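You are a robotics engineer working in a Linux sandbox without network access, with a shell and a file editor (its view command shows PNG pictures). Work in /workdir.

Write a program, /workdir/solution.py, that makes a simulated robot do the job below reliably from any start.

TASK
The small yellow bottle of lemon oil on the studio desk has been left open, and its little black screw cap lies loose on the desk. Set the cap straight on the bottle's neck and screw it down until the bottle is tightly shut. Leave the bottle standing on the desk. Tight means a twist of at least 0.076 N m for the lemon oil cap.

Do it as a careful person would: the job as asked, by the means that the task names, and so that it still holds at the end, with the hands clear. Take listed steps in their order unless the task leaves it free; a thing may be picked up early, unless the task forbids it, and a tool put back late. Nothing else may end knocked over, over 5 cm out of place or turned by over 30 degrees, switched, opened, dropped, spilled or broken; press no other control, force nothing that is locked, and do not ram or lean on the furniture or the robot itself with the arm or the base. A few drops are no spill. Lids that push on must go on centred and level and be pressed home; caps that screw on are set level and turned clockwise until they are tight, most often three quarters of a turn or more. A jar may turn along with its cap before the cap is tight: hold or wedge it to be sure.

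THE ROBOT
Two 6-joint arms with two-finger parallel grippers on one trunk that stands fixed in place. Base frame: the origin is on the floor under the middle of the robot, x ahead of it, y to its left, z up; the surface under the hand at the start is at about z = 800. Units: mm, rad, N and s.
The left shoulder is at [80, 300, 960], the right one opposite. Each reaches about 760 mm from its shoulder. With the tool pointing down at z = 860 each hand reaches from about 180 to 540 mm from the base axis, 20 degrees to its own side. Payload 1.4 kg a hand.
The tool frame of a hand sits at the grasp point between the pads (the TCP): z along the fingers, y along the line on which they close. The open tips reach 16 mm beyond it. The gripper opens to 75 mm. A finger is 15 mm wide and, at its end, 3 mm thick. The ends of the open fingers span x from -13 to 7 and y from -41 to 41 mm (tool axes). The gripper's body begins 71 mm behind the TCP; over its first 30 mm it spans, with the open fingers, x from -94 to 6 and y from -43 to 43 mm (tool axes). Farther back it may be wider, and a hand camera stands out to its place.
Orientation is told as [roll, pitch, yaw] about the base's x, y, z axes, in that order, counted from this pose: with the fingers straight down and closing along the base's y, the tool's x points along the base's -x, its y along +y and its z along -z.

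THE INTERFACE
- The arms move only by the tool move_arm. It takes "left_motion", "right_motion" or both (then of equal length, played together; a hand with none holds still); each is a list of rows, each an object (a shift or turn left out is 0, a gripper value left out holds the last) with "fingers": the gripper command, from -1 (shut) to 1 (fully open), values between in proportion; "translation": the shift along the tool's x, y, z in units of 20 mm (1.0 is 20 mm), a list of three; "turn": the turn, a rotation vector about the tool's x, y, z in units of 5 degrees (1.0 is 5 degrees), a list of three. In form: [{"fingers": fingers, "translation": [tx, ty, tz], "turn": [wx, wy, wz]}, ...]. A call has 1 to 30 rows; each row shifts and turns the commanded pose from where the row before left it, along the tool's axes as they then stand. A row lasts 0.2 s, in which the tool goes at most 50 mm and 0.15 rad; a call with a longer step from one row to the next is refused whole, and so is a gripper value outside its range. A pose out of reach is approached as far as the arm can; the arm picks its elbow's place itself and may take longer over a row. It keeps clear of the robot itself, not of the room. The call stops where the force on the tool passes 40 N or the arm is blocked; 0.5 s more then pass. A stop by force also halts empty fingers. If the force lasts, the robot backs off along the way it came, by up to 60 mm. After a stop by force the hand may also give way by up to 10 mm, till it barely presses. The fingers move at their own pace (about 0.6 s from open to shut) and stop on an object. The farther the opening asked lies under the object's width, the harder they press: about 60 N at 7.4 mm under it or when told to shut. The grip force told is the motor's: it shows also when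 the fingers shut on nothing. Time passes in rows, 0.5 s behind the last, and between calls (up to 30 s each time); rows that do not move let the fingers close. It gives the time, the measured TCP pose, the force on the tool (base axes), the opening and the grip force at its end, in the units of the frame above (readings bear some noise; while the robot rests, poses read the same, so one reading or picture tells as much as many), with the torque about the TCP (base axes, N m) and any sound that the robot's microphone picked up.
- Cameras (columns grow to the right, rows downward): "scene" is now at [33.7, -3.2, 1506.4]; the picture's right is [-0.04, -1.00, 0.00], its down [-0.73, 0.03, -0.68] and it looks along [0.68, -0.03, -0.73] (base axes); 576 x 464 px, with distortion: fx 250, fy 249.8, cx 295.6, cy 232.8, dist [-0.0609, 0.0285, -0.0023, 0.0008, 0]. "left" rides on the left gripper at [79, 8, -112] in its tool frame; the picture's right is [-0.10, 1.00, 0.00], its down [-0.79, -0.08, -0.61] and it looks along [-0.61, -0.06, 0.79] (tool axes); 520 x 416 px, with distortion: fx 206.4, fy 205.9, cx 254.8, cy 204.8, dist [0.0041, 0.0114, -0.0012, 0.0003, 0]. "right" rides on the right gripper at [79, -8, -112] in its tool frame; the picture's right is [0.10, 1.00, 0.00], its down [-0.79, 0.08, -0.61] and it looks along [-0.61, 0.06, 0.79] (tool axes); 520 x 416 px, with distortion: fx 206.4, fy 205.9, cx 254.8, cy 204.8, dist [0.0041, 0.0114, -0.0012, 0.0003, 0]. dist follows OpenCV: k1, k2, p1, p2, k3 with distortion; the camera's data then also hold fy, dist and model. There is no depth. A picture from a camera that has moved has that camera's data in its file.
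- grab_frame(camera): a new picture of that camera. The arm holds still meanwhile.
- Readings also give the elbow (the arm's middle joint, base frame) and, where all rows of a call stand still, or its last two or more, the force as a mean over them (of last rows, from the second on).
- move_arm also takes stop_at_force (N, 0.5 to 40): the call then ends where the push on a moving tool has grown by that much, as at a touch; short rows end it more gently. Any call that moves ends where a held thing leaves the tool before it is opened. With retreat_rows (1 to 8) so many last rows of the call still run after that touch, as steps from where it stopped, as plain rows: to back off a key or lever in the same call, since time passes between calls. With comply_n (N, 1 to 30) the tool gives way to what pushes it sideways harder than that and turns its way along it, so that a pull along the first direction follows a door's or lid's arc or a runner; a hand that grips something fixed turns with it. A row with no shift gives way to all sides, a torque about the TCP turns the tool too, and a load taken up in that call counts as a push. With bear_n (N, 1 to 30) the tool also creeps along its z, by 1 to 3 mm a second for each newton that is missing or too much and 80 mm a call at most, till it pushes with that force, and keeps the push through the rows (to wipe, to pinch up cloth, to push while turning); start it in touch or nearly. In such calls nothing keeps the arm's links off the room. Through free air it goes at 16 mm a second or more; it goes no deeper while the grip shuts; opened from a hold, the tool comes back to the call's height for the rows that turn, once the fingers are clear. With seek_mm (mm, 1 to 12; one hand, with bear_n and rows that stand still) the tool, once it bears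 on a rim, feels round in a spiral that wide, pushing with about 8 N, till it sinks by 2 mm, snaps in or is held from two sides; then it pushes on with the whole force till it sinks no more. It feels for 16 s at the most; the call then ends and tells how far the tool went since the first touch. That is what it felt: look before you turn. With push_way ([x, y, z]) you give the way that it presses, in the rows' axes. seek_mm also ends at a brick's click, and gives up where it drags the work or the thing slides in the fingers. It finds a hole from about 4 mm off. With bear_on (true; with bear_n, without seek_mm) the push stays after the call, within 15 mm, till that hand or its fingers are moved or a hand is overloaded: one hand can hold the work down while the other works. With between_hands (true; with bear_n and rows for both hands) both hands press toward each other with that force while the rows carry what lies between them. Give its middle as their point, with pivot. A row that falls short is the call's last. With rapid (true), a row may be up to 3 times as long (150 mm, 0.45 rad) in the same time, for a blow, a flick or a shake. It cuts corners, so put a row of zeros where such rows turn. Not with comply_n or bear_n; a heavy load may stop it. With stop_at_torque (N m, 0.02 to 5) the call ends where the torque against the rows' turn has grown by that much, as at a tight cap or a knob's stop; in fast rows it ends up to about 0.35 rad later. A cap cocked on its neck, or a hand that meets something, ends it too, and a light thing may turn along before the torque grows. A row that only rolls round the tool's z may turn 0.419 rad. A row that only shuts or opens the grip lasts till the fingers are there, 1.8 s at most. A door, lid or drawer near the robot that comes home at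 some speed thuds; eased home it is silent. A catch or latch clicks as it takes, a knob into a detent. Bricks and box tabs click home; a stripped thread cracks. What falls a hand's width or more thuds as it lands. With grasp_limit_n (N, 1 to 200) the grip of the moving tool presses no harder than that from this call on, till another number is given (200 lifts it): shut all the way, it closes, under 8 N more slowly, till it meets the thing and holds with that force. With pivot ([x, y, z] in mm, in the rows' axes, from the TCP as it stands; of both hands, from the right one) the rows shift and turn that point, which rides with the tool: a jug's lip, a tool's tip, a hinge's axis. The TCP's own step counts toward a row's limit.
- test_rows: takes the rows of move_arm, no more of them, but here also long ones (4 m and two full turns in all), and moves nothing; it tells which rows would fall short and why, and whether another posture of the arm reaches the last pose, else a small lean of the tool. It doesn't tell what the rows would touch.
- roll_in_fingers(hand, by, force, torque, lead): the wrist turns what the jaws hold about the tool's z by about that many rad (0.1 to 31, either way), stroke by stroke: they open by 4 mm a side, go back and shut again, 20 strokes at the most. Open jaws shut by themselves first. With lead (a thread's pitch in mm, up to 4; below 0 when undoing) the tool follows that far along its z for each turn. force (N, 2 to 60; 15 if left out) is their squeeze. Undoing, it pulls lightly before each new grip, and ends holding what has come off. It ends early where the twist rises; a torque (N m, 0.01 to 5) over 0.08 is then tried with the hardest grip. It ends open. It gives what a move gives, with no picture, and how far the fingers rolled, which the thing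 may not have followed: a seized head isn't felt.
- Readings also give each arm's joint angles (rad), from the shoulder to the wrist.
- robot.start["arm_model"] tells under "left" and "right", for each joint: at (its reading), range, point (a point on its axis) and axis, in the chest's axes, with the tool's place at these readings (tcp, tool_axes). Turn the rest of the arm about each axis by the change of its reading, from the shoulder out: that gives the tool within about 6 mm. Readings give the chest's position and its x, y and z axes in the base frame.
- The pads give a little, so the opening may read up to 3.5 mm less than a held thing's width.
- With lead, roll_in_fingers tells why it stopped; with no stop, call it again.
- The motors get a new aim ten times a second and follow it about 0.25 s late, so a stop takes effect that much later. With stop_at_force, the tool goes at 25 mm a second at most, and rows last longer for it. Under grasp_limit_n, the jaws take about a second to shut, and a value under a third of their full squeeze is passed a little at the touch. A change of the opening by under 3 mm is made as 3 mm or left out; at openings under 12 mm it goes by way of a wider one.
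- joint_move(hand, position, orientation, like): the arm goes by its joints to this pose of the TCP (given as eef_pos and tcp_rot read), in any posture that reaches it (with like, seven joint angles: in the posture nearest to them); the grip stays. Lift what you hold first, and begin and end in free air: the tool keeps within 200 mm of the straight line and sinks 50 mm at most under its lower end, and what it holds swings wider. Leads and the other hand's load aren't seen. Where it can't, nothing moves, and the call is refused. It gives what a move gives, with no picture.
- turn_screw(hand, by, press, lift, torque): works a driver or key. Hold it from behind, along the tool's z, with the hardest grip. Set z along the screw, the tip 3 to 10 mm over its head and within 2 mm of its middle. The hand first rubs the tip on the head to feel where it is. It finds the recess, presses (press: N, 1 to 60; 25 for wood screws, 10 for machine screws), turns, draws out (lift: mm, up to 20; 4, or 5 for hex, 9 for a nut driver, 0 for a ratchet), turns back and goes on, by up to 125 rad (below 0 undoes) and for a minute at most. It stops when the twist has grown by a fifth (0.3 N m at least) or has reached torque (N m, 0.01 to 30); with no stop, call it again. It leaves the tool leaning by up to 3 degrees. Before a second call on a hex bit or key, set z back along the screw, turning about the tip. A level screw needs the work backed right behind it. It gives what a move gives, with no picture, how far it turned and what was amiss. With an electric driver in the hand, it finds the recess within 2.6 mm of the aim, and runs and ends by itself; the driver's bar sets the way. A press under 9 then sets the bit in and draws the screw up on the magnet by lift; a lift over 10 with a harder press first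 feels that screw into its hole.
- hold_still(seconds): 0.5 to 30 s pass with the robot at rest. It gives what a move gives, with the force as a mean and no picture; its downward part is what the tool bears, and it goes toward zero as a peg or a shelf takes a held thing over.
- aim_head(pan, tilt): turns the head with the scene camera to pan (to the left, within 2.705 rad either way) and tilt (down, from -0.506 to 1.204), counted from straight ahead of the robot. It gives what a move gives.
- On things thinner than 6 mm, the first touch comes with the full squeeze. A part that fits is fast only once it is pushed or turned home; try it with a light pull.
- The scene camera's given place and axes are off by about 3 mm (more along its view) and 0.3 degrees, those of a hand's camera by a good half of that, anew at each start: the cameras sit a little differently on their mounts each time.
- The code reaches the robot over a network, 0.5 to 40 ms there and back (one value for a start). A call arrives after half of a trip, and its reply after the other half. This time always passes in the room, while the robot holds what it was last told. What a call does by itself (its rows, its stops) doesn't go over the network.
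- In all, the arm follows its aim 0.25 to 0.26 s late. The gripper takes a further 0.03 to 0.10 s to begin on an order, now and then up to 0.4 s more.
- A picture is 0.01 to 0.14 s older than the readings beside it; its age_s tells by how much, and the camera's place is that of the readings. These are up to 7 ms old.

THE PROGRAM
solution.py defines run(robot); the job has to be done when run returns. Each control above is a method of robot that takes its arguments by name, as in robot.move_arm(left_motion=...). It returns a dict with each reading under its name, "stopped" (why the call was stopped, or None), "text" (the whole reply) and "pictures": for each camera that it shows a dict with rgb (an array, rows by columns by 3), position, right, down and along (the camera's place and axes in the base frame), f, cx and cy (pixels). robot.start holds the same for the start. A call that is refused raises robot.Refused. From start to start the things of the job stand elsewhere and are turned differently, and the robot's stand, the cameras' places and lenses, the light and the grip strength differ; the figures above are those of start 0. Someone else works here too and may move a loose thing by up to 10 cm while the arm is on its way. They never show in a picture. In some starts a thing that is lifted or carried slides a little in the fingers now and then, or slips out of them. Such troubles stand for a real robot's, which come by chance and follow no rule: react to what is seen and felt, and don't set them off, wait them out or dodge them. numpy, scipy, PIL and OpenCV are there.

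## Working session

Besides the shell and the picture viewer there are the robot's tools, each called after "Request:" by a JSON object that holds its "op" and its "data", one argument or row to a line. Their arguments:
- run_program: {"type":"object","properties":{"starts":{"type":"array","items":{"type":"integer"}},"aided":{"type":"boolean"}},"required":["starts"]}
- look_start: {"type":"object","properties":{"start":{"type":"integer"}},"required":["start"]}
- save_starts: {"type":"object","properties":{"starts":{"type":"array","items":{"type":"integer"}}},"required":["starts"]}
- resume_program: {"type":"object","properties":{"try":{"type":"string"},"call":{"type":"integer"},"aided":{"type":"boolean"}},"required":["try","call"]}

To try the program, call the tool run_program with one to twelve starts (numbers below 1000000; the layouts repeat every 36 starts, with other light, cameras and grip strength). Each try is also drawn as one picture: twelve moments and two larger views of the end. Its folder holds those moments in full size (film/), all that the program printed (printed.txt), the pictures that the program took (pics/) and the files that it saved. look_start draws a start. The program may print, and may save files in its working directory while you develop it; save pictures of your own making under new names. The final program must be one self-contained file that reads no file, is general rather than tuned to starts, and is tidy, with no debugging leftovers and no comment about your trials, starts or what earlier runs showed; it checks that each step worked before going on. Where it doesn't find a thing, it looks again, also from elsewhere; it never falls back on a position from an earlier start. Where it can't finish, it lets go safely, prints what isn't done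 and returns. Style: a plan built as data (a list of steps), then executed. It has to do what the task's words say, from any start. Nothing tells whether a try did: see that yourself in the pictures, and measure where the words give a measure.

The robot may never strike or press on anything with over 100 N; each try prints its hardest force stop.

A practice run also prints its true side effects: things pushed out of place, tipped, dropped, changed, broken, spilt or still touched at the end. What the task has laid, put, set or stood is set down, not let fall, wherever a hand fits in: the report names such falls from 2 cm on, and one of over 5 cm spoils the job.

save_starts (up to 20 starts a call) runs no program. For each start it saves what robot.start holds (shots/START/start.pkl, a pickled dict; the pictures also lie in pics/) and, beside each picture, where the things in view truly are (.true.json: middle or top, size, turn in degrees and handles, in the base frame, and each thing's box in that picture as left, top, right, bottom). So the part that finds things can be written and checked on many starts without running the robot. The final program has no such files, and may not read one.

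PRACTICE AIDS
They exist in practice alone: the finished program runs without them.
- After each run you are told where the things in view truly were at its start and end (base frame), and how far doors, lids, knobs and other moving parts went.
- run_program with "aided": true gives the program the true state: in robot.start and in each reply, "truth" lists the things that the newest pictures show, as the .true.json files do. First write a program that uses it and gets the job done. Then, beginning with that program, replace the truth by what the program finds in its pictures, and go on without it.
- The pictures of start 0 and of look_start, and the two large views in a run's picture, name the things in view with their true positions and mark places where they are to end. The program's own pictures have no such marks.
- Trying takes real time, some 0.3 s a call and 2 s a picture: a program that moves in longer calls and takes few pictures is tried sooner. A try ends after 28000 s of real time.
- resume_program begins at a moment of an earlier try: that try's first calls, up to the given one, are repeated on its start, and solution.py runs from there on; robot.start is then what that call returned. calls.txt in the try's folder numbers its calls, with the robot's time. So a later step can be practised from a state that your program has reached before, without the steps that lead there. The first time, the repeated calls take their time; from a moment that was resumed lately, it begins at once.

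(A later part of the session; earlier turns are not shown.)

```bash
cd /workdir && sed -n 420,900p solution.py
```

```text
        turn = Rotation.from_matrix(frame.T @ end_frame).as_rotvec()
        self.play([row(1000 * (end - start) @ frame, turn)])

    def bear(self, force, place, axes):
        """Bring the downward push to this force, with the tool kept to this place and these axes."""
        for _ in range(14):
            self.press(force, place, axes)
            if abs(self.read('ft_force')[2] - force) < 1.5:
                break

    def open(self, width=FULL_OPENING):
        self.holding = None
        self.play([{'fingers': 2 * width / FULL_OPENING - 1}])

    def grip(self, shape, force):
        self.play([{'fingers': -1}, {}, {}], grasp_limit_n=force)
        if not self.holds(shape):
            raise Trouble(f'the fingers missed the {shape.name}')
        self.holding = shape

    def look(self):
        self.play([{}])
        picture = self.robot.grab_frame(camera=self.side)['pictures'][self.side]
        view = View(picture, self.levelling, self.position)
        half = self.read('gripper_width') / 2
        fingers = [[(x, side * (half + y), z) for x, y, z in FINGER] for side in (-1, 1)]
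        view.hidden = view.mask([self.position + np.array(corners) @ self.axes.T
                                 for corners in fingers + [PALM]], 3)
        return view

    def level_by(self, bottle):
        """The standing bottle shows the true vertical. Gives its pose after the correction."""
        back = tipped(bottle.axis).T
        self.levelling = back @ self.levelling
        return Pose(self.position + back @ (bottle.foot - self.position), UP)


FINGER = [(5, 0, 14), (-5, 0, 14), (5, 3, 14), (-5, 3, 14), (6, 0, -70), (6, 26, -45), (6, 26, -70),
          (-60, 0, -30), (-85, 0, -45), (-85, 26, -45), (-85, 0, -70)]
PALM = [(x, y, z) for x in (-94, 8) for y in (-50, 50) for z in (-68, -100)]


# --------------------------------------------------------------------- job

Grasp = namedtuple('Grasp', 'height depth opening force far near')
GRASPS = {BOTTLE: Grasp(height=48, depth=-8, opening=75, force=30, far=110, near=45),
          CAP: Grasp(height=13.5, depth=9, opening=44, force=40, far=115, near=28)}

PARK = {'left': (-10, 235, 160), 'right': (13, 220, 145)}  # yaw, reach, height
ON_DESK = (10, 0.5, 0.2)  # how far a standing thing may be from a guess: sideways, in height, in tilt
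BOTTLE_LEAN = 50
UPRIGHT_REACH, BOTTLE_REACH, CAP_REACH = 432, 415, 400     # from the left arm's base
ROOM = 50            # free desk around the bottle's axis
HAND_ROOM = 68       # from the left hand's lane to the bottle's axis
CARRY_HEIGHT = 10
SEAT = 89.0          # height of the loose cap's rim on the bottle
SIGHT_TRIM = (0.5, 0.3)  # along and across the line of sight, for the outlines' blur
AIMS = ((0, 0), (0, 0), (0.6, 0), (0, 0.6), (-0.6, 0), (0, -0.6), (0.9, 0.9), (-0.9, -0.9))
HIGH_LEAN = 8        # the wrist cannot hold the tool upright far above the desk
SET_ROLL, FIRST_ROLL, LAST_ROLL = 80, 105, 30
RUN_PRESSES, TIGHT_PRESSES = (12, 20, 25, 28), (28, 28, 32, 32)  # one stroke for each
SURE_TWIST = 0.1     # over that of the freely running cap; 0.076 is asked for


class Job:
    def __init__(self, robot):
        self.robot = robot
        self.left, self.right = Arm(robot, 'left'), Arm(robot, 'right')
        self.bottle = self.cap = self.room = self.home = self.work_spot = self.loose_rim = None
        self.capped = self.run_down = self.tight = False
        self.aside = self.false_gap = 0.0
        self.twists = []

    # Finding things

    def head_view(self):
        return View(self.robot.grab_frame(camera='scene')['pictures']['scene'])

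    def views(self):
        """Pictures of the desk: from the head, and then from either hand."""
        for pan, tilt in ((0, 1.0), (-0.4, 0.85), (0.4, 1.15)):
            self.robot.aim_head(pan=pan, tilt=tilt)
            yield self.head_view()
        for arm in (self.left, self.right):
            yaw = arm.bearing(DESK_GRID.mean(0))
            arm.move(arm.ahead(yaw, 280, 170), facing(yaw, 20))
            view = arm.look()
            self.park(arm)
            yield view

    def look_over_desk(self):
        self.park(self.left)
        self.park(self.right)
        bottle = None
        for view in self.views():
            if not bottle:
                bottle, overview = find(view, BOTTLE, DESK_GRID, ON_DESK), view
            if not bottle:
                continue
            self.capped = self.run_down or bool(find(view, CAP, square(bottle.at(SEAT), 8, 2), (10, 3, 0.2)))
            loose = not (self.capped or self.left.holding)
            self.bottle, self.cap = bottle, find(view, CAP, DESK_GRID, ON_DESK) if loose else None
            if self.cap or not loose:
                self.room = free_room(overview, bottle, self.cap)
                return
        raise Trouble(f'the {"cap" if bottle else "bottle"} is not to be seen')

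    def locate(self, arm, shape, guess):
        pose = find_again(arm.look(), shape, guess)
        if not pose:
            raise Trouble(f'the {shape.name} is not where it was')
        return arm.level_by(pose) if shape is BOTTLE else pose

    def mind_bottle(self, cap):
        """Before the left hand goes down to the cap: see that the bottle is clear, and level by it."""
        view = self.left.look()
        cap = find_again(view, CAP, cap) or cap
        bottle = find(view, BOTTLE, square(cap.foot, 100, 4), (10, 8, 4))
        if bottle and self.lane_gap(cap.foot, bottle.foot) < HAND_ROOM - 20:
            raise Trouble('the bottle stands in the way')
        bottle = find_again(view, BOTTLE, self.bottle)
        if bottle and level_distance(bottle.foot, cap.foot) < 200:
            self.left.level_by(bottle)

    # Choosing places

    def room_at(self, point):
        return self.room[level_distance(DESK_GRID, point).argmin()]

    def first_free(self, spots):
        return max(spots, key=lambda spot: min(self.room_at(spot), ROOM))

    def lane_gap(self, goal, foot):
        """How far the foot is from the lane that the left hand needs to reach the goal."""
        yaw = self.left.bearing(goal)
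        lane = self.left.ahead(yaw, 240, 0), goal + 50 * heading(yaw)
        return level_distance(foot, nearest_on_way(*lane, foot))

    def bottle_spot(self):
        """Where the cap is to be screwed on: within upright reach, and well to the right of the cap."""
        arm, foot = self.left, self.bottle.foot
        if arm.reach(foot) < UPRIGHT_REACH and self.room_at(foot) > ROOM - 12 and arm.bearing(foot) < -33:
            return foot
        wanted = np.clip(arm.bearing(self.cap.foot) - 13, -50, -42) if self.cap else -45
        return self.first_free([arm.ahead(yaw, BOTTLE_REACH, 0) for yaw in np.arange(wanted, -25, 0.5)])

    def cap_spot(self):
        """Where the cap is to be picked up: within upright reach, and clear of the bottle's spot."""
        arm, foot, beside = self.left, self.cap.foot, self.bottle_spot()
        if arm.reach(foot) < UPRIGHT_REACH and self.lane_gap(foot, beside) > HAND_ROOM:
            return foot
        return arm.ahead(max(arm.bearing(foot), arm.bearing(beside) + 11.5), CAP_REACH, 0)

    def blocks_cap(self, foot):
        way = np.linspace(self.cap.foot, self.cap_spot(), 5)
        return min(self.lane_gap(place, foot) for place in way) < HAND_ROOM

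    # Handling things

    def draw_back(self):
        """Bring the hands in level, out from under anything that hangs over the desk."""
        for arm in (self.left, self.right):
            yaw, (_, reach, _) = arm.bearing(arm.position), PARK[arm.side]
            arm.move(arm.ahead(yaw, reach, arm.position[2] - DESK), facing(yaw))

    def park(self, arm):
        yaw, reach, height = PARK[arm.side]
        if np.linalg.norm(arm.position - arm.ahead(yaw, reach, height)) < 20:
            return
        now = arm.bearing(arm.position)
        rise = max(DESK + height - 10 - arm.position[2], 0)
        arm.shift(rise * UP - 0.3 * rise * heading(now))
        arm.move(arm.ahead(now, min(arm.reach(arm.position), 300), height), facing(now, 10))
        arm.move(arm.ahead(yaw, reach, height), facing(yaw))

    def take(self, arm, shape, pose, lean):
        """Come in along the arm's own line, look twice on the way, and grip.

        Tells where the thing stands as the head sees it, and as the hand does.
        """
        grasp, yaw = GRASPS[shape], arm.bearing(pose.foot)
        axes, high_axes = facing(yaw, lean), facing(yaw, max(lean, HIGH_LEAN))
        back = -facing(yaw, 0.6 * lean)[:, 2]

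        def place(distance):
            return pose.at(grasp.height) - grasp.depth * axes[:, 2] + distance * back

        arm.open(grasp.opening)
        arm.move(arm.ahead(yaw, 260, 150), facing(yaw, lean / 3))
        arm.move(arm.ahead(yaw, min(arm.reach(place(grasp.far)), 330 + 3 * lean), 150), high_axes)
        arm.settle(place(grasp.far), high_axes, within=3)
        if shape is CAP:
            self.mind_bottle(pose)
        by_head = find(self.head_view(), shape, square(pose.foot, 48, 4), ON_DESK) or pose
        pose = self.locate(arm, shape, by_head)
        arm.settle(place(grasp.near), axes)
        pose = self.locate(arm, shape, pose)
        arm.settle(place(0), axes, within=1, pace=10)
        arm.grip(shape, grasp.force)
        return by_head.foot, pose.foot

    def carry(self, arm, shape, pose, stops, lean):
        """Take the thing, carry it low over the desk along these points, and stand it at the last."""
        by_head, by_hand = self.take(arm, shape, pose, lean)
        if shape is BOTTLE and self.home is None:
            self.home = by_head
        standing, lead = arm.position[2], GRASPS[shape].depth * np.sin(np.radians(lean))
        arm.lift(CARRY_HEIGHT - 2)
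        for stop in np.add(stops, by_hand - by_head):
            start = arm.position
            goal = stop * [1, 1, 0] - lead * heading(arm.bearing(stop)) + (standing + CARRY_HEIGHT) * UP
            for place in np.linspace(start, goal, int(level_distance(start, goal) / 40) + 2)[1:]:
                arm.move(place, facing(arm.bearing(place), lean), pace=10)
        self.set_down(arm, goal - CARRY_HEIGHT * UP)
        arm.shift(-60 * facing(arm.bearing(arm.position), 0.6 * lean)[:, 2], pace=10)
        self.look_over_desk()

    def set_down(self, arm, place):
        arm.lower(place)
        arm.open(GRASPS[arm.holding].opening)

    def carry_bottle(self, spot):
        start, stops = self.bottle.foot, [spot]
        if self.cap:
            passing = nearest_on_way(start, spot, self.cap.foot) - self.cap.foot
            if np.linalg.norm(passing) < 60:
                stops.insert(0, self.cap.foot + 80 * unit(passing))
        self.carry(self.right, BOTTLE, self.bottle, stops, BOTTLE_LEAN)
        if level_distance(self.bottle.foot, spot) > 30:
            raise Trouble('the bottle does not stand where it was put')

    # Making things ready

    def put_cap_down(self):
        arm = self.left
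        spots = [arm.ahead(yaw, CAP_REACH, 0) for yaw in range(-50, -20)]
        spot = max(spots, key=lambda at: min(self.room_at(at), self.lane_gap(at, self.bottle.foot) - 20))
        for height, lean in ((152, HIGH_LEAN), (135, 0)):
            arm.settle(spot + height * UP, facing(arm.bearing(spot), lean), within=3)
        self.set_down(arm, spot + (GRASPS[CAP].height + GRASPS[CAP].depth) * UP)

    def clear_way(self):
        spot = self.bottle_spot()
        if self.blocks_cap(spot):
            yaw = self.left.bearing(self.cap.foot) - 13
            spot = self.first_free([self.left.ahead(yaw, reach, 0) for reach in range(BOTTLE_REACH, 600, 5)])
        self.carry_bottle(spot)
        if self.bottle_in_way():
            raise Trouble('the bottle is still in the way')

    def bring_cap(self):
        lean = np.clip((self.left.reach(self.cap.foot) - 400) / 5.3, 10, 45)
        self.carry(self.left, CAP, self.cap, [self.cap_spot()], lean)
        if self.cap_misplaced():
            raise Trouble('the cap does not stand where it was put')

    def bring_bottle(self):
        self.carry_bottle(self.bottle_spot())
        if self.bottle_misplaced() or self.cap_misplaced():
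            raise Trouble('the bottle does not stand within reach and clear of the cap')

    def pick_cap(self):
        self.take(self.left, CAP, self.cap, 0)
        self.cap = None

    # Setting the cap on

    def hover(self):
        """Bring the left hand level above the bottle, a little beyond it, so that the top shows."""
        arm = self.left
        now, yaw = arm.bearing(arm.position), arm.bearing(self.bottle.foot)
        arm.settle(arm.ahead(now, min(arm.reach(arm.position), 385), 152), facing(now, HIGH_LEAN), within=4)
        for height, beyond, lean in ((152, 25, HIGH_LEAN / 2), (144, 12, 0)):
            place = self.bottle.at(height) + beyond * heading(yaw + SET_ROLL)
            arm.settle(place, facing(yaw, lean, SET_ROLL), within=3)
            self.bottle = self.locate(arm, BOTTLE, self.bottle)
        self.work_spot = self.bottle.foot

    def aim_cap(self, aim):
        """The way from the middle of the held cap's rim to the middle of the neck's top."""
        arm, view = self.left, self.left.look()
        foot = arm.position + arm.axes @ [0, 0, GRASPS[CAP].depth + GRASPS[CAP].height]
        cap, support = fit(view, CAP, Pose(foot, -arm.axes[:, 2]), (4, 3, 2))
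        if support < 0.5:
            raise Trouble('the cap does not sit well in the fingers')
        bottle, support = fit(view, BOTTLE, self.bottle, (3, 3, 0.1), CAP.solids(cap))
        if support < 0.4:
            raise Trouble('the bottle is not where it was')
        self.bottle, self.aside = Pose(bottle.foot, UP), (cap.foot - arm.position) @ arm.axes[:, 1]
        sight = cap.foot - view.origin
        along = unit(sight * [1, 1, 0])
        trim = np.add(SIGHT_TRIM, aim) @ [along, np.cross(UP, along)] + self.false_gap * sight / sight[2]
        return self.bottle.at(BOTTLE.height) - cap.foot + trim

    def feed_cap(self, aim):
        """Steer the cap down by sight. Tells whether it went over the neck."""
        arm = self.left
        for _ in range(60):
            way = self.aim_cap(aim)
            gap = max(-way[2], 0)
            if way[2] > 4:
                return True
            if arm.read('ft_force')[2] > (LIGHT_TOUCH if gap < 4 else TOUCH):
                self.false_gap = np.clip(self.false_gap - way[2], -3, 3)
                break
            centred = np.clip(2 - 2 * level_distance(way, 0) / (0.7 + 0.2 * abs(way[2] + 0.5)), -0.3, 1)
            arm.shift(way * [0.6, 0.6, 0] - centred * min(1.5 + 0.3 * gap, 6) * UP)
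        return False

    def set_cap(self):
        arm, self.false_gap = self.left, 0.0
        for aim in AIMS:
            if self.feed_cap(aim):
                break
            arm.lift(4)
        else:
            raise Trouble('the cap does not go onto the neck')
        self.capped = True
        for _ in range(8):
            way = self.aim_cap(aim)
            if way[2] > BOTTLE.height - SEAT - 4 or arm.read('ft_force')[2] > LIGHT_TOUCH:
                break
            arm.shift(way * [0.5, 0.5, 0] - 3 * UP)
        arm.open(GRASPS[CAP].opening)

    # Screwing it down

    def rim_height(self):
        """Look at the capped bottle from above it. Tells how high the cap's rim stands on it."""
        view = self.left.look()
        cover = CAP.solids(Pose(self.bottle.at(SEAT - 1.5), UP))
        bottle, support = fit(view, BOTTLE, self.bottle, (5, 5, 1), cover)
        cap, cap_support = fit(view, CAP, Pose(bottle.at(SEAT - 1.5), bottle.axis), (0.5, 3, 1))
        if min(support, cap_support) < 0.4:
            raise Trouble('the capped bottle is not where it was')
        self.bottle = self.left.level_by(bottle)
        return (cap.foot - bottle.foot) @ bottle.axis

    def over_cap(self, roll):
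        """The pose in which the open fingers stand around the cap."""
        axes = facing(self.left.bearing(self.bottle.foot), 0, roll)
        return self.bottle.at(SEAT + 20) - self.aside * axes[:, 1], axes

    def ease_off(self, axes):
        """End the push. As the soft arm springs back it drags the bottle, so stand that in its spot again."""
        arm = self.left
        arm.bear(0, arm.position, axes)
        arm.settle(self.work_spot * [1, 1, 0] + arm.position[2] * UP, axes, within=3, pace=5)

    def wind_back(self):
        """Turn the open hand back for the next stroke. Tells the height of the cap's rim."""
        place, axes = self.over_cap(FIRST_ROLL)
        self.left.open(GRASPS[CAP].opening)
        self.left.settle(place + 10 * UP, axes, within=3, pace=10)
        return self.rim_height()

    def stroke(self, press):
        """One clockwise stroke, with the bottle pressed onto the desk. Tells how far the twist has risen."""
        arm, twists = self.left, []
        place, axes = self.over_cap(FIRST_ROLL)
        arm.settle(place, axes, within=0.7)
        arm.grip(CAP, 60)
        place = arm.position
        arm.bear(press, place, axes)
        for roll in np.linspace(FIRST_ROLL, LAST_ROLL, 21)[1:]:
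            _, axes = self.over_cap(roll)
            arm.press(press, place, axes)
            twists.append(arm.read('ft_torque')[2])
        self.ease_off(axes)
        self.twists.append(np.mean(twists[4:]))
        return self.twists[-1] - min(self.twists)

    def run_cap_down(self):
        rim = self.wind_back()
        if self.loose_rim is None:
            self.loose_rim = rim
        for press in RUN_PRESSES:
            self.stroke(press)
            rim = self.wind_back()
        if rim > self.loose_rim - 1:
            raise Trouble('the cap does not come down')
        self.run_down = True

    def tighten_cap(self):
        """A tight cap resists through a whole stroke, in which it takes the bottle along."""
        for press in TIGHT_PRESSES:
            self.wind_back()
            if self.stroke(press) > SURE_TWIST:
                self.tight = True
                self.wind_back()
                return
        raise Trouble('the twist does not rise')

    def return_bottle(self):
        self.carry_bottle(self.home)

    def make_safe(self):
        """Let go of what can stand where it is; a cap that is held high is lifted clear of the neck."""
        for arm in (self.left, self.right):
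            if not arm.holding:
                arm.open()
            elif self.capped and arm.holding is CAP:
                arm.bear(0, arm.position, arm.axes)
                arm.open()
            elif arm.position[2] < DESK + BOTTLE.body:
                self.set_down(arm, arm.position * [1, 1, 0] + (DESK + GRASPS[arm.holding].height) * UP)
            elif arm.position[2] < DESK + 135:
                arm.lift(10)

    # When a step is called for

    def always(self):
        return True

    def cap_in_hand(self):
        return bool(self.left.holding)

    def cap_on_desk(self):
        return bool(self.cap)

    def bottle_in_way(self):
        return self.cap_on_desk() and self.blocks_cap(self.bottle.foot)

    def cap_misplaced(self):
        return self.cap_on_desk() and level_distance(self.cap.foot, self.cap_spot()) > 0

    def bottle_misplaced(self):
        return self.not_tight() and level_distance(self.bottle.foot, self.bottle_spot()) > 0

    def not_run_down(self):
        return not self.run_down

    def not_tight(self):
        return not self.tight

    def bottle_away(self):
        return self.home is not None and level_distance(self.bottle.foot, self.home) > 30


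Step = namedtuple('Step', 'name needed action')
MAKE_WAY = [Step('draw the hands back', Job.always, Job.draw_back)]
TIDY_UP = [Step('withdraw', Job.always, Job.look_over_desk),
           Step('stand the bottle back in its place', Job.bottle_away, Job.return_bottle)]
PLAN = [Step('look over the desk', Job.always, Job.look_over_desk),
        Step('move the bottle out of the way', Job.bottle_in_way, Job.clear_way),
        Step('stand the cap within upright reach', Job.cap_misplaced, Job.bring_cap),
        Step('stand the bottle within upright reach', Job.bottle_misplaced, Job.bring_bottle),
        Step('pick the cap up', Job.cap_on_desk, Job.pick_cap),
        Step('bring the hand above the bottle', Job.not_tight, Job.hover),
        Step('set the cap on the neck', Job.cap_in_hand, Job.set_cap),
        Step('run the cap down the thread', Job.not_run_down, Job.run_cap_down),
        Step('tighten the cap', Job.not_tight, Job.tighten_cap)] + TIDY_UP
RECOVERY = [Step('let go', Job.always, Job.make_safe),
            Step('look for room for the cap', Job.cap_in_hand, Job.look_over_desk),
            Step('put the cap down again', Job.cap_in_hand, Job.put_cap_down)]
ROUNDS = 8


def execute(job, plan):
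    """Carry out the steps that are called for, in their order. Tells whether all of them worked."""
    for step in plan:
        try:
            if step.needed(job):
                step.action(job)
        except Trouble as trouble:
            print(f'Could not {step.name}: {trouble}.')
            return False
    return True


def run(robot):
    job = Job(robot)
    execute(job, MAKE_WAY)
    for _ in range(ROUNDS):
        if execute(job, PLAN):
            print('The bottle is tightly shut and stands on the desk.')
            return
        for step in RECOVERY:
            execute(job, [step])
    execute(job, TIDY_UP)
    print('Not done:', 'the bottle is not back in its place.' if job.tight else 'the cap is not screwed tight.')
```

Request:
{"op": "run_program", "data": {
  "starts": [130,139,132,119,111,121,144,149,152,160,170,179],
  "aided": false
}}

```text
start 130: the program ran to its end; ended at 425 s after 508 calls; force stops 0; side effects: none; picture: runs/036_start130/film.png
truly, at the start (base frame, mm): lemon oil bottle middle [497.0, -28.0, 852.0], turned 12.0 degrees; headphones middle [421.0, 295.0, 842.0], turned -70.0 degrees; headphone lead middle [395.0, 473.0, 808.0]; chorus pedal footswitch middle [596.0, -167.0, 847.0], slid to -0.0 (shut 0.0, open 4.0); gate pedal middle [600.0, -245.0, 820.0], turned -95.0 degrees; microphone boom middle [415.0, -405.0, 1027.0], turned to -0.0 degrees (shut -5.0, open 45.0); left control key middle [267.0, 186.0, 678.0], slid to -0.0 (shut 0.0, open 2.0); gate pedal depth knob middle [633.0, -263.0, 848.0], turned to 108.0 degrees (shut 0.0, open 270.0); gate pedal level knob middle [635.0, -233.0, 848.0], turned to 108.0 degrees (shut 0.0, open 270.0); left alt key middle [267.0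, 157.0, 678.0], slid to -0.0 (shut 0.0, open 2.0); right arrow key middle [267.0, -141.0, 678.0], slid to -0.0 (shut 0.0, open 2.0); chorus pedal middle [630.0, -165.0, 820.0], turned -86.0 degrees; down arrow key middle [267.0, -122.0, 678.0], slid to -0.0 (shut 0.0, open 2.0); preamp power switch middle [632.0, -340.0, 911.0], turned to 38.0 degrees (shut 0.0, open 38.0); function key middle [267.0, 132.0, 678.0], slid to -0.0 (shut 0.0, open 2.0); left arrow key middle [267.0, -102.0, 678.0], slid to -0.0 (shut 0.0, open 2.0)
truly, at the end (base frame, mm): lemon oil bottle middle [493.0, -22.0, 852.0], turned -80.0 degrees; headphones middle [421.0, 295.0, 842.0], turned -70.0 degrees; microphone boom middle [415.0, -405.0, 1027.0], turned to -0.0 degrees (shut -5.0, open 45.0); headphone lead middle [395.0, 473.0, 808.0]; right arrow key middle [267.0, -141.0, 678.0], slid to -0.0 (shut 0.0, open 2.0); left control key middle [267.0, 186.0, 678.0], slid to -0.0 (shut 0.0, open 2.0); down arrow key middle [267.0, -122.0, 678.0], slid to -0.0 (shut 0.0, open 2.0); left alt key middle [267.0, 157.0, 678.0], slid to -0.0 (shut 0.0, open 2.0); gate pedal footswitch middle [566.0, -242.0, 847.0], slid to -0.0 (shut 0.0, open 4.0); left arrow key middle [267.0, -102.0, 678.0], slid to -0.0 (shut 0.0, open 2.0); function key middle [267.0, 132.0, 678.0], slid to -0.0 (shut 0.0, open 2.0); lemon oil cap middle [493.0, -22.0, 897.0], turned -46.0 degrees; right control key middle [267.0, -46.0, 678.0], slid to -0.0 (shut 0.0, open 2.0); chorus pedal footswitch middle [596.0, -167.0, 847.0], slid to -0.0 (shut 0.0, open 4.0); gate pedal middle [600.0, -245.0, 820.0], turned -95.0 degrees; space bar middle [267.0, 60.0, 678.0], slid to -0.0 (shut 0.0, open 2.0)
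truly, parts that move: chorus pedal footswitch slides from 0 (shut) to 4 (open) mm: -0 at the start, -0 to -0 on the way, -0 at the end; microphone boom turns from -5 (shut) to 45 (open) degrees: -0 at the start, -0 to -0 on the way, -0 at the end; left control key slides from 0 (shut) to 2 (open) mm: -0 at the start, -0 to -0 on the way, -0 at the end; gate pedal depth knob turns from 0 (shut) to 270 (open) degrees: 108 at the start, 108 to 108 on the way, 108 at the end; gate pedal level knob turns from 0 (shut) to 270 (open) degrees: 108 at the start, 108 to 108 on the way, 108 at the end; left alt key slides from 0 (shut) to 2 (open) mm: -0 at the start, -0 to -0 on the way, -0 at the end; right arrow key slides from 0 (shut) to 2 (open) mm: -0 at the start, -0 to -0 on the way, -0 at the end; down arrow key slides from 0 (shut) to 2 (open) mm: -0 at the start, -0 to -0 on the way, -0 at the end
The bottle is tightly shut and stands on the desk.

start 139: the program ran to its end; ended at 452 s after 550 calls; force stops 0; side effects: none; picture: runs/036_start139/film.png
truly, at the start (base frame, mm): lemon oil bottle middle [439.0, -66.0, 852.0], turned 125.0 degrees; headphones middle [521.0, 245.0, 842.0], turned -70.0 degrees; headphone lead middle [495.0, 423.0, 808.0]; right arrow key middle [367.0, -191.0, 678.0], slid to -0.0 (shut 0.0, open 2.0); microphone boom middle [515.0, -455.0, 1027.0], turned to -0.0 degrees (shut -5.0, open 45.0); down arrow key middle [367.0, -172.0, 678.0], slid to -0.0 (shut 0.0, open 2.0); left arrow key middle [367.0, -152.0, 678.0], slid to -0.0 (shut 0.0, open 2.0); left control key middle [367.0, 136.0, 678.0], slid to -0.0 (shut 0.0, open 2.0); left alt key middle [367.0, 107.0, 678.0], slid to -0.0 (shut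 0.0, open 2.0); right control key middle [367.0, -96.0, 678.0], slid to -0.0 (shut 0.0, open 2.0); function key middle [367.0, 82.0, 678.0], slid to -0.0 (shut 0.0, open 2.0); gate pedal middle [700.0, -295.0, 820.0], turned -95.0 degrees; chorus pedal footswitch middle [696.0, -217.0, 847.0], slid to -0.0 (shut 0.0, open 4.0); right alt key middle [367.0, -66.0, 678.0], slid to -0.0 (shut 0.0, open 2.0); lemon oil cap middle [530.0, -10.0, 811.0], turned -90.0 degrees; gate pedal depth knob middle [733.0, -313.0, 848.0], turned to 108.0 degrees (shut 0.0, open 270.0)
truly, at the end (base frame, mm): lemon oil bottle middle [440.0, -64.0, 852.0], turned 21.0 degrees; headphones middle [521.0, 245.0, 842.0], turned -70.0 degrees; lemon oil cap middle [440.0, -64.0, 897.0], turned -44.0 degrees; right arrow key middle [367.0, -191.0, 678.0], slid to -0.0 (shut 0.0, open 2.0); down arrow key middle [367.0, -172.0, 678.0], slid to -0.0 (shut 0.0, open 2.0); left arrow key middle [367.0, -152.0, 678.0], slid to -0.0 (shut 0.0, open 2.0); up arrow key middle [387.0, -172.0, 678.0], slid to -0.0 (shut 0.0, open 2.0); headphone lead middle [495.0, 423.0, 808.0]; left control key middle [367.0, 136.0, 678.0], slid to -0.0 (shut 0.0, open 2.0); right control key middle [367.0, -96.0, 678.0], slid to -0.0 (shut 0.0, open 2.0); left shift key middle [391.0, 135.0, 678.0], slid to -0.0 (shut 0.0, open 2.0); right shift key middle [391.0, -106.0, 678.0], slid to -0.0 (shut 0.0, open 2.0); microphone boom middle [515.0, -455.0, 1027.0], turned to -0.0 degrees (shut -5.0, open 45.0); left alt key middle [367.0, 107.0, 678.0], slid to -0.0 (shut 0.0, open 2.0); right alt key middle [367.0, -66.0, 678.0], slid to -0.0 (shut 0.0, open 2.0); function key middle [367.0, 82.0, 678.0], slid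 to -0.0 (shut 0.0, open 2.0)
truly, parts that move: right arrow key slides from 0 (shut) to 2 (open) mm: -0 at the start, -0 to -0 on the way, -0 at the end; microphone boom turns from -5 (shut) to 45 (open) degrees: -0 at the start, -0 to -0 on the way, -0 at the end; down arrow key slides from 0 (shut) to 2 (open) mm: -0 at the start, -0 to -0 on the way, -0 at the end; left arrow key slides from 0 (shut) to 2 (open) mm: -0 at the start, -0 to -0 on the way, -0 at the end; left control key slides from 0 (shut) to 2 (open) mm: -0 at the start, -0 to -0 on the way, -0 at the end; left alt key slides from 0 (shut) to 2 (open) mm: -0 at the start, -0 to -0 on the way, -0 at the end; right control key slides from 0 (shut) to 2 (open) mm: -0 at the start, -0 to -0 on the way, -0 at the end; function key slides from 0 (shut) to 2 (open) mm: -0 at the start, -0 to -0 on the way, -0 at the end
The bottle is tightly shut and stands on the desk.

start 132: the program ran to its end; ended at 441 s after 544 calls; force stops 0; side effects: none; picture: runs/036_start132/film.png
truly, at the start (base frame, mm): lemon oil bottle middle [562.0, 17.0, 852.0], turned 98.0 degrees; headphones middle [471.0, 345.0, 842.0], turned -70.0 degrees; left control key middle [317.0, 236.0, 678.0], slid to -0.0 (shut 0.0, open 2.0); microphone boom middle [465.0, -355.0, 1027.0], turned to -0.0 degrees (shut -5.0, open 45.0); left alt key middle [317.0, 207.0, 678.0], slid to -0.0 (shut 0.0, open 2.0); function key middle [317.0, 182.0, 678.0], slid to -0.0 (shut 0.0, open 2.0); headphone lead middle [445.0, 523.0, 808.0]; space bar middle [317.0, 110.0, 678.0], slid to -0.0 (shut 0.0, open 2.0); lemon oil cap middle [480.0, 90.0, 811.0], turned -90.0 degrees; right arrow key middle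 [317.0, -91.0, 678.0], slid to -0.0 (shut 0.0, open 2.0); down arrow key middle [317.0, -72.0, 678.0], slid to -0.0 (shut 0.0, open 2.0); computer keyboard middle [359.0, 70.0, 667.0], turned -90.0 degrees; left arrow key middle [317.0, -52.0, 678.0], slid to -0.0 (shut 0.0, open 2.0); gate pedal footswitch middle [616.0, -192.0, 847.0], slid to -0.0 (shut 0.0, open 4.0); right alt key middle [317.0, 34.0, 678.0], slid to -0.0 (shut 0.0, open 2.0); right control key middle [317.0, 4.0, 678.0], slid to -0.0 (shut 0.0, open 2.0)
truly, at the end (base frame, mm): lemon oil bottle middle [566.0, 18.0, 852.0], turned -5.0 degrees; headphones middle [471.0, 345.0, 842.0], turned -70.0 degrees; microphone boom middle [465.0, -355.0, 1027.0], turned to -0.0 degrees (shut -5.0, open 45.0); left control key middle [317.0, 236.0, 678.0], slid to -0.0 (shut 0.0, open 2.0); left alt key middle [317.0, 207.0, 678.0], slid to -0.0 (shut 0.0, open 2.0); function key middle [317.0, 182.0, 678.0], slid to -0.0 (shut 0.0, open 2.0); right arrow key middle [317.0, -91.0, 678.0], slid to -0.0 (shut 0.0, open 2.0); space bar middle [317.0, 110.0, 678.0], slid to -0.0 (shut 0.0, open 2.0); down arrow key middle [317.0, -72.0, 678.0], slid to -0.0 (shut 0.0, open 2.0); left arrow key middle [317.0, -52.0, 678.0], slid to -0.0 (shut 0.0, open 2.0); headphone lead middle [445.0, 523.0, 808.0]; computer keyboard middle [359.0, 70.0, 667.0], turned -90.0 degrees; right alt key middle [317.0, 34.0, 678.0], slid to -0.0 (shut 0.0, open 2.0); right control key middle [317.0, 4.0, 678.0], slid to -0.0 (shut 0.0, open 2.0); lemon oil cap middle [566.0, 18.0, 897.0], turned -51.0 degrees; microphone arm middle [345.0, -629.0, 965.0], turned to -20.0 degrees (shut -20.0, open 80.0)
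truly, parts that move: left control key slides from 0 (shut) to 2 (open) mm: -0 at the start, -0 to -0 on the way, -0 at the end; microphone boom turns from -5 (shut) to 45 (open) degrees: -0 at the start, -0 to -0 on the way, -0 at the end; left alt key slides from 0 (shut) to 2 (open) mm: -0 at the start, -0 to -0 on the way, -0 at the end; function key slides from 0 (shut) to 2 (open) mm: -0 at the start, -0 to -0 on the way, -0 at the end; space bar slides from 0 (shut) to 2 (open) mm: -0 at the start, -0 to -0 on the way, -0 at the end; right arrow key slides from 0 (shut) to 2 (open) mm: -0 at the start, -0 to -0 on the way, -0 at the end; down arrow key slides from 0 (shut) to 2 (open) mm: -0 at the start, -0 to -0 on the way, -0 at the end; left arrow key slides from 0 (shut) to 2 (open) mm: -0 at the start, -0 to -0 on the way, -0 at the end
The bottle is tightly shut and stands on the desk.

start 119: the program ran to its end; ended at 437 s after 527 calls; force stops 0; side effects: none; picture: runs/036_start119/film.png
truly, at the start (base frame, mm): lemon oil bottle middle [587.0, -44.0, 852.0], turned -96.0 degrees; headphones middle [471.0, 295.0, 842.0], turned -70.0 degrees; headphone lead middle [445.0, 473.0, 808.0]; left control key middle [317.0, 186.0, 678.0], slid to -0.0 (shut 0.0, open 2.0); microphone boom middle [465.0, -405.0, 1027.0], turned to -0.0 degrees (shut -5.0, open 45.0); left alt key middle [317.0, 157.0, 678.0], slid to -0.0 (shut 0.0, open 2.0); right arrow key middle [317.0, -141.0, 678.0], slid to -0.0 (shut 0.0, open 2.0); function key middle [317.0, 132.0, 678.0], slid to -0.0 (shut 0.0, open 2.0); down arrow key middle [317.0, -122.0, 678.0], slid to -0.0 (shut 0.0, open 2.0); left arrow key middle [317.0, -102.0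, 678.0], slid to -0.0 (shut 0.0, open 2.0); space bar middle [317.0, 60.0, 678.0], slid to -0.0 (shut 0.0, open 2.0); lemon oil cap middle [480.0, 40.0, 811.0], turned -90.0 degrees; right control key middle [317.0, -46.0, 678.0], slid to -0.0 (shut 0.0, open 2.0); right alt key middle [317.0, -16.0, 678.0], slid to -0.0 (shut 0.0, open 2.0); gate pedal middle [650.0, -245.0, 820.0], turned -95.0 degrees; computer keyboard middle [359.0, 20.0, 667.0], turned -90.0 degrees
truly, at the end (base frame, mm): lemon oil bottle middle [591.0, -42.0, 852.0], turned 161.0 degrees; headphones middle [471.0, 295.0, 842.0], turned -70.0 degrees; microphone boom middle [465.0, -405.0, 1027.0], turned to -0.0 degrees (shut -5.0, open 45.0); right arrow key middle [317.0, -141.0, 678.0], slid to -0.0 (shut 0.0, open 2.0); left control key middle [317.0, 186.0, 678.0], slid to -0.0 (shut 0.0, open 2.0); down arrow key middle [317.0, -122.0, 678.0], slid to -0.0 (shut 0.0, open 2.0); left alt key middle [317.0, 157.0, 678.0], slid to -0.0 (shut 0.0, open 2.0); headphone lead middle [445.0, 473.0, 808.0]; left arrow key middle [317.0, -102.0, 678.0], slid to -0.0 (shut 0.0, open 2.0); function key middle [317.0, 132.0, 678.0], slid to -0.0 (shut 0.0, open 2.0); right control key middle [317.0, -46.0, 678.0], slid to -0.0 (shut 0.0, open 2.0); space bar middle [317.0, 60.0, 678.0], slid to -0.0 (shut 0.0, open 2.0); right alt key middle [317.0, -16.0, 678.0], slid to -0.0 (shut 0.0, open 2.0); lemon oil cap middle [591.0, -42.0, 897.0], turned -52.0 degrees; computer keyboard middle [359.0, 20.0, 667.0], turned -90.0 degrees; gate pedal middle [650.0, -245.0, 820.0], turned -95.0 degrees
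truly, parts that move: left control key slides from 0 (shut) to 2 (open) mm: -0 at the start, -0 to -0 on the way, -0 at the end; microphone boom turns from -5 (shut) to 45 (open) degrees: -0 at the start, -0 to -0 on the way, -0 at the end; left alt key slides from 0 (shut) to 2 (open) mm: -0 at the start, -0 to -0 on the way, -0 at the end; right arrow key slides from 0 (shut) to 2 (open) mm: -0 at the start, -0 to -0 on the way, -0 at the end; function key slides from 0 (shut) to 2 (open) mm: -0 at the start, -0 to -0 on the way, -0 at the end; down arrow key slides from 0 (shut) to 2 (open) mm: -0 at the start, -0 to -0 on the way, -0 at the end; left arrow key slides from 0 (shut) to 2 (open) mm: -0 at the start, -0 to -0 on the way, -0 at the end; space bar slides from 0 (shut) to 2 (open) mm: -0 at the start, -0 to -0 on the way, -0 at the end
The bottle is tightly shut and stands on the desk.

start 111: the program ran to its end; ended at 435 s after 516 calls; force stops 0; side effects: none; picture: runs/036_start111/film.png
truly, at the start (base frame, mm): lemon oil bottle middle [553.0, -2.0, 852.0], turned 56.0 degrees; headphones middle [421.0, 295.0, 842.0], turned -70.0 degrees; headphone lead middle [395.0, 473.0, 808.0]; chorus pedal footswitch middle [596.0, -167.0, 847.0], slid to -0.0 (shut 0.0, open 4.0); gate pedal middle [600.0, -245.0, 820.0], turned -95.0 degrees; microphone boom middle [415.0, -405.0, 1027.0], turned to -0.0 degrees (shut -5.0, open 45.0); left control key middle [267.0, 186.0, 678.0], slid to -0.0 (shut 0.0, open 2.0); gate pedal level knob middle [635.0, -233.0, 848.0], turned to 108.0 degrees (shut 0.0, open 270.0); gate pedal depth knob middle [633.0, -263.0, 848.0], turned to 108.0 degrees (shut 0.0, open 270.0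); right arrow key middle [267.0, -141.0, 678.0], slid to -0.0 (shut 0.0, open 2.0); left alt key middle [267.0, 157.0, 678.0], slid to -0.0 (shut 0.0, open 2.0); chorus pedal middle [630.0, -165.0, 820.0], turned -86.0 degrees; down arrow key middle [267.0, -122.0, 678.0], slid to -0.0 (shut 0.0, open 2.0); left arrow key middle [267.0, -102.0, 678.0], slid to -0.0 (shut 0.0, open 2.0); preamp power switch middle [632.0, -340.0, 911.0], turned to 38.0 degrees (shut 0.0, open 38.0); pick box lid middle [620.0, -85.0, 849.0], turned -78.0 degrees
truly, at the end (base frame, mm): lemon oil bottle middle [562.0, 4.0, 852.0], turned -46.0 degrees; headphones middle [421.0, 295.0, 842.0], turned -70.0 degrees; microphone boom middle [415.0, -405.0, 1027.0], turned to -0.0 degrees (shut -5.0, open 45.0); headphone lead middle [395.0, 473.0, 808.0]; left control key middle [267.0, 186.0, 678.0], slid to -0.0 (shut 0.0, open 2.0); left alt key middle [267.0, 157.0, 678.0], slid to -0.0 (shut 0.0, open 2.0); right control key middle [267.0, -46.0, 678.0], slid to -0.0 (shut 0.0, open 2.0); space bar middle [267.0, 60.0, 678.0], slid to -0.0 (shut 0.0, open 2.0); gate pedal middle [600.0, -245.0, 820.0], turned -95.0 degrees; monitor controller mono switch middle [632.0, 305.0, 868.0], turned to -0.0 degrees (shut 0.0, open 38.0); right alt key middle [267.0, -16.0, 678.0], slid to -0.0 (shut 0.0, open 2.0); monitor controller mute switch middle [632.0, 350.0, 868.0], turned to -0.0 degrees (shut 0.0, open 38.0); gate pedal depth knob middle [633.0, -263.0, 848.0], turned to 108.0 degrees (shut 0.0, open 270.0); gate pedal level knob middle [635.0, -233.0, 848.0], turned to 108.0 degrees (shut 0.0, open 270.0); lemon oil cap middle [562.0, 4.0, 897.0], turned -51.0 degrees; computer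 keyboard middle [309.0, 20.0, 667.0], turned -90.0 degrees
truly, parts that move: chorus pedal footswitch slides from 0 (shut) to 4 (open) mm: -0 at the start, -0 to -0 on the way, -0 at the end; microphone boom turns from -5 (shut) to 45 (open) degrees: -0 at the start, -0 to -0 on the way, -0 at the end; left control key slides from 0 (shut) to 2 (open) mm: -0 at the start, -0 to -0 on the way, -0 at the end; gate pedal level knob turns from 0 (shut) to 270 (open) degrees: 108 at the start, 108 to 108 on the way, 108 at the end; gate pedal depth knob turns from 0 (shut) to 270 (open) degrees: 108 at the start, 108 to 108 on the way, 108 at the end; right arrow key slides from 0 (shut) to 2 (open) mm: -0 at the start, -0 to -0 on the way, -0 at the end; left alt key slides from 0 (shut) to 2 (open) mm: -0 at the start, -0 to -0 on the way, -0 at the end; down arrow key slides from 0 (shut) to 2 (open) mm: -0 at the start, -0 to -0 on the way, -0 at the end
The bottle is tightly shut and stands on the desk.

start 121: the program ran to its end; ended at 409 s after 484 calls; force stops 0; side effects: none; picture: runs/036_start121/film.png
truly, at the start (base frame, mm): lemon oil bottle middle [408.0, -105.0, 852.0], turned 142.0 degrees; headphones middle [421.0, 295.0, 842.0], turned -70.0 degrees; headphone lead middle [395.0, 473.0, 808.0]; chorus pedal footswitch middle [596.0, -167.0, 847.0], slid to -0.0 (shut 0.0, open 4.0); gate pedal middle [600.0, -245.0, 820.0], turned -95.0 degrees; microphone boom middle [415.0, -405.0, 1027.0], turned to -0.0 degrees (shut -5.0, open 45.0); left control key middle [267.0, 186.0, 678.0], slid to -0.0 (shut 0.0, open 2.0); gate pedal level knob middle [635.0, -233.0, 848.0], turned to 108.0 degrees (shut 0.0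, open 270.0); gate pedal depth knob middle [633.0, -263.0, 848.0], turned to 108.0 degrees (shut 0.0, open 270.0); right arrow key middle [267.0, -141.0, 678.0], slid to -0.0 (shut 0.0, open 2.0); left alt key middle [267.0, 157.0, 678.0], slid to -0.0 (shut 0.0, open 2.0); chorus pedal middle [630.0, -165.0, 820.0], turned -86.0 degrees; pick box lid middle [620.0, -85.0, 849.0], turned -78.0 degrees; preamp power switch middle [632.0, -340.0, 911.0], turned to 38.0 degrees (shut 0.0, open 38.0); lemon oil cap middle [430.0, 40.0, 811.0], turned -90.0 degrees; pick box middle [620.0, -85.0, 823.0], turned -78.0 degrees
truly, at the end (base frame, mm): lemon oil bottle middle [416.0, -105.0, 852.0], turned 35.0 degrees; headphones middle [421.0, 295.0, 842.0], turned -70.0 degrees; lemon oil cap middle [416.0, -105.0, 897.0], turned -54.0 degrees; microphone boom middle [415.0, -405.0, 1027.0], turned to -0.0 degrees (shut -5.0, open 45.0); headphone lead middle [395.0, 473.0, 808.0]; down arrow key middle [267.0, -122.0, 678.0], slid to -0.0 (shut 0.0, open 2.0); left control key middle [267.0, 186.0, 678.0], slid to -0.0 (shut 0.0, open 2.0); left alt key middle [267.0, 157.0, 678.0], slid to -0.0 (shut 0.0, open 2.0); left arrow key middle [267.0, -102.0, 678.0], slid to -0.0 (shut 0.0, open 2.0); function key middle [267.0, 132.0, 678.0], slid to -0.0 (shut 0.0, open 2.0); right control key middle [267.0, -46.0, 678.0], slid to -0.0 (shut 0.0, open 2.0); gate pedal middle [600.0, -245.0, 820.0], turned -95.0 degrees; space bar middle [267.0, 60.0, 678.0], slid to -0.0 (shut 0.0, open 2.0); right alt key middle [267.0, -16.0, 678.0], slid to -0.0 (shut 0.0, open 2.0); monitor controller mono switch middle [632.0, 305.0, 868.0], turned to -0.0 degrees (shut 0.0, open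 38.0); monitor controller mute switch middle [632.0, 350.0, 868.0], turned to -0.0 degrees (shut 0.0, open 38.0)
truly, parts that move: chorus pedal footswitch slides from 0 (shut) to 4 (open) mm: -0 at the start, -0 to -0 on the way, -0 at the end; microphone boom turns from -5 (shut) to 45 (open) degrees: -0 at the start, -0 to -0 on the way, -0 at the end; left control key slides from 0 (shut) to 2 (open) mm: -0 at the start, -0 to -0 on the way, -0 at the end; gate pedal level knob turns from 0 (shut) to 270 (open) degrees: 108 at the start, 108 to 108 on the way, 108 at the end; gate pedal depth knob turns from 0 (shut) to 270 (open) degrees: 108 at the start, 108 to 108 on the way, 108 at the end; right arrow key slides from 0 (shut) to 2 (open) mm: -0 at the start, -0 to -0 on the way, -0 at the end; left alt key slides from 0 (shut) to 2 (open) mm: -0 at the start, -0 to -0 on the way, -0 at the end; preamp power switch turns from 0 (shut) to 38 (open) degrees: 38 at the start, 38 to 38 on the way, 38 at the end
The bottle is tightly shut and stands on the desk.

start 144: the program ran to its end; ended at 484 s after 574 calls; force stops 0; side effects: none; picture: runs/036_start144/film.png
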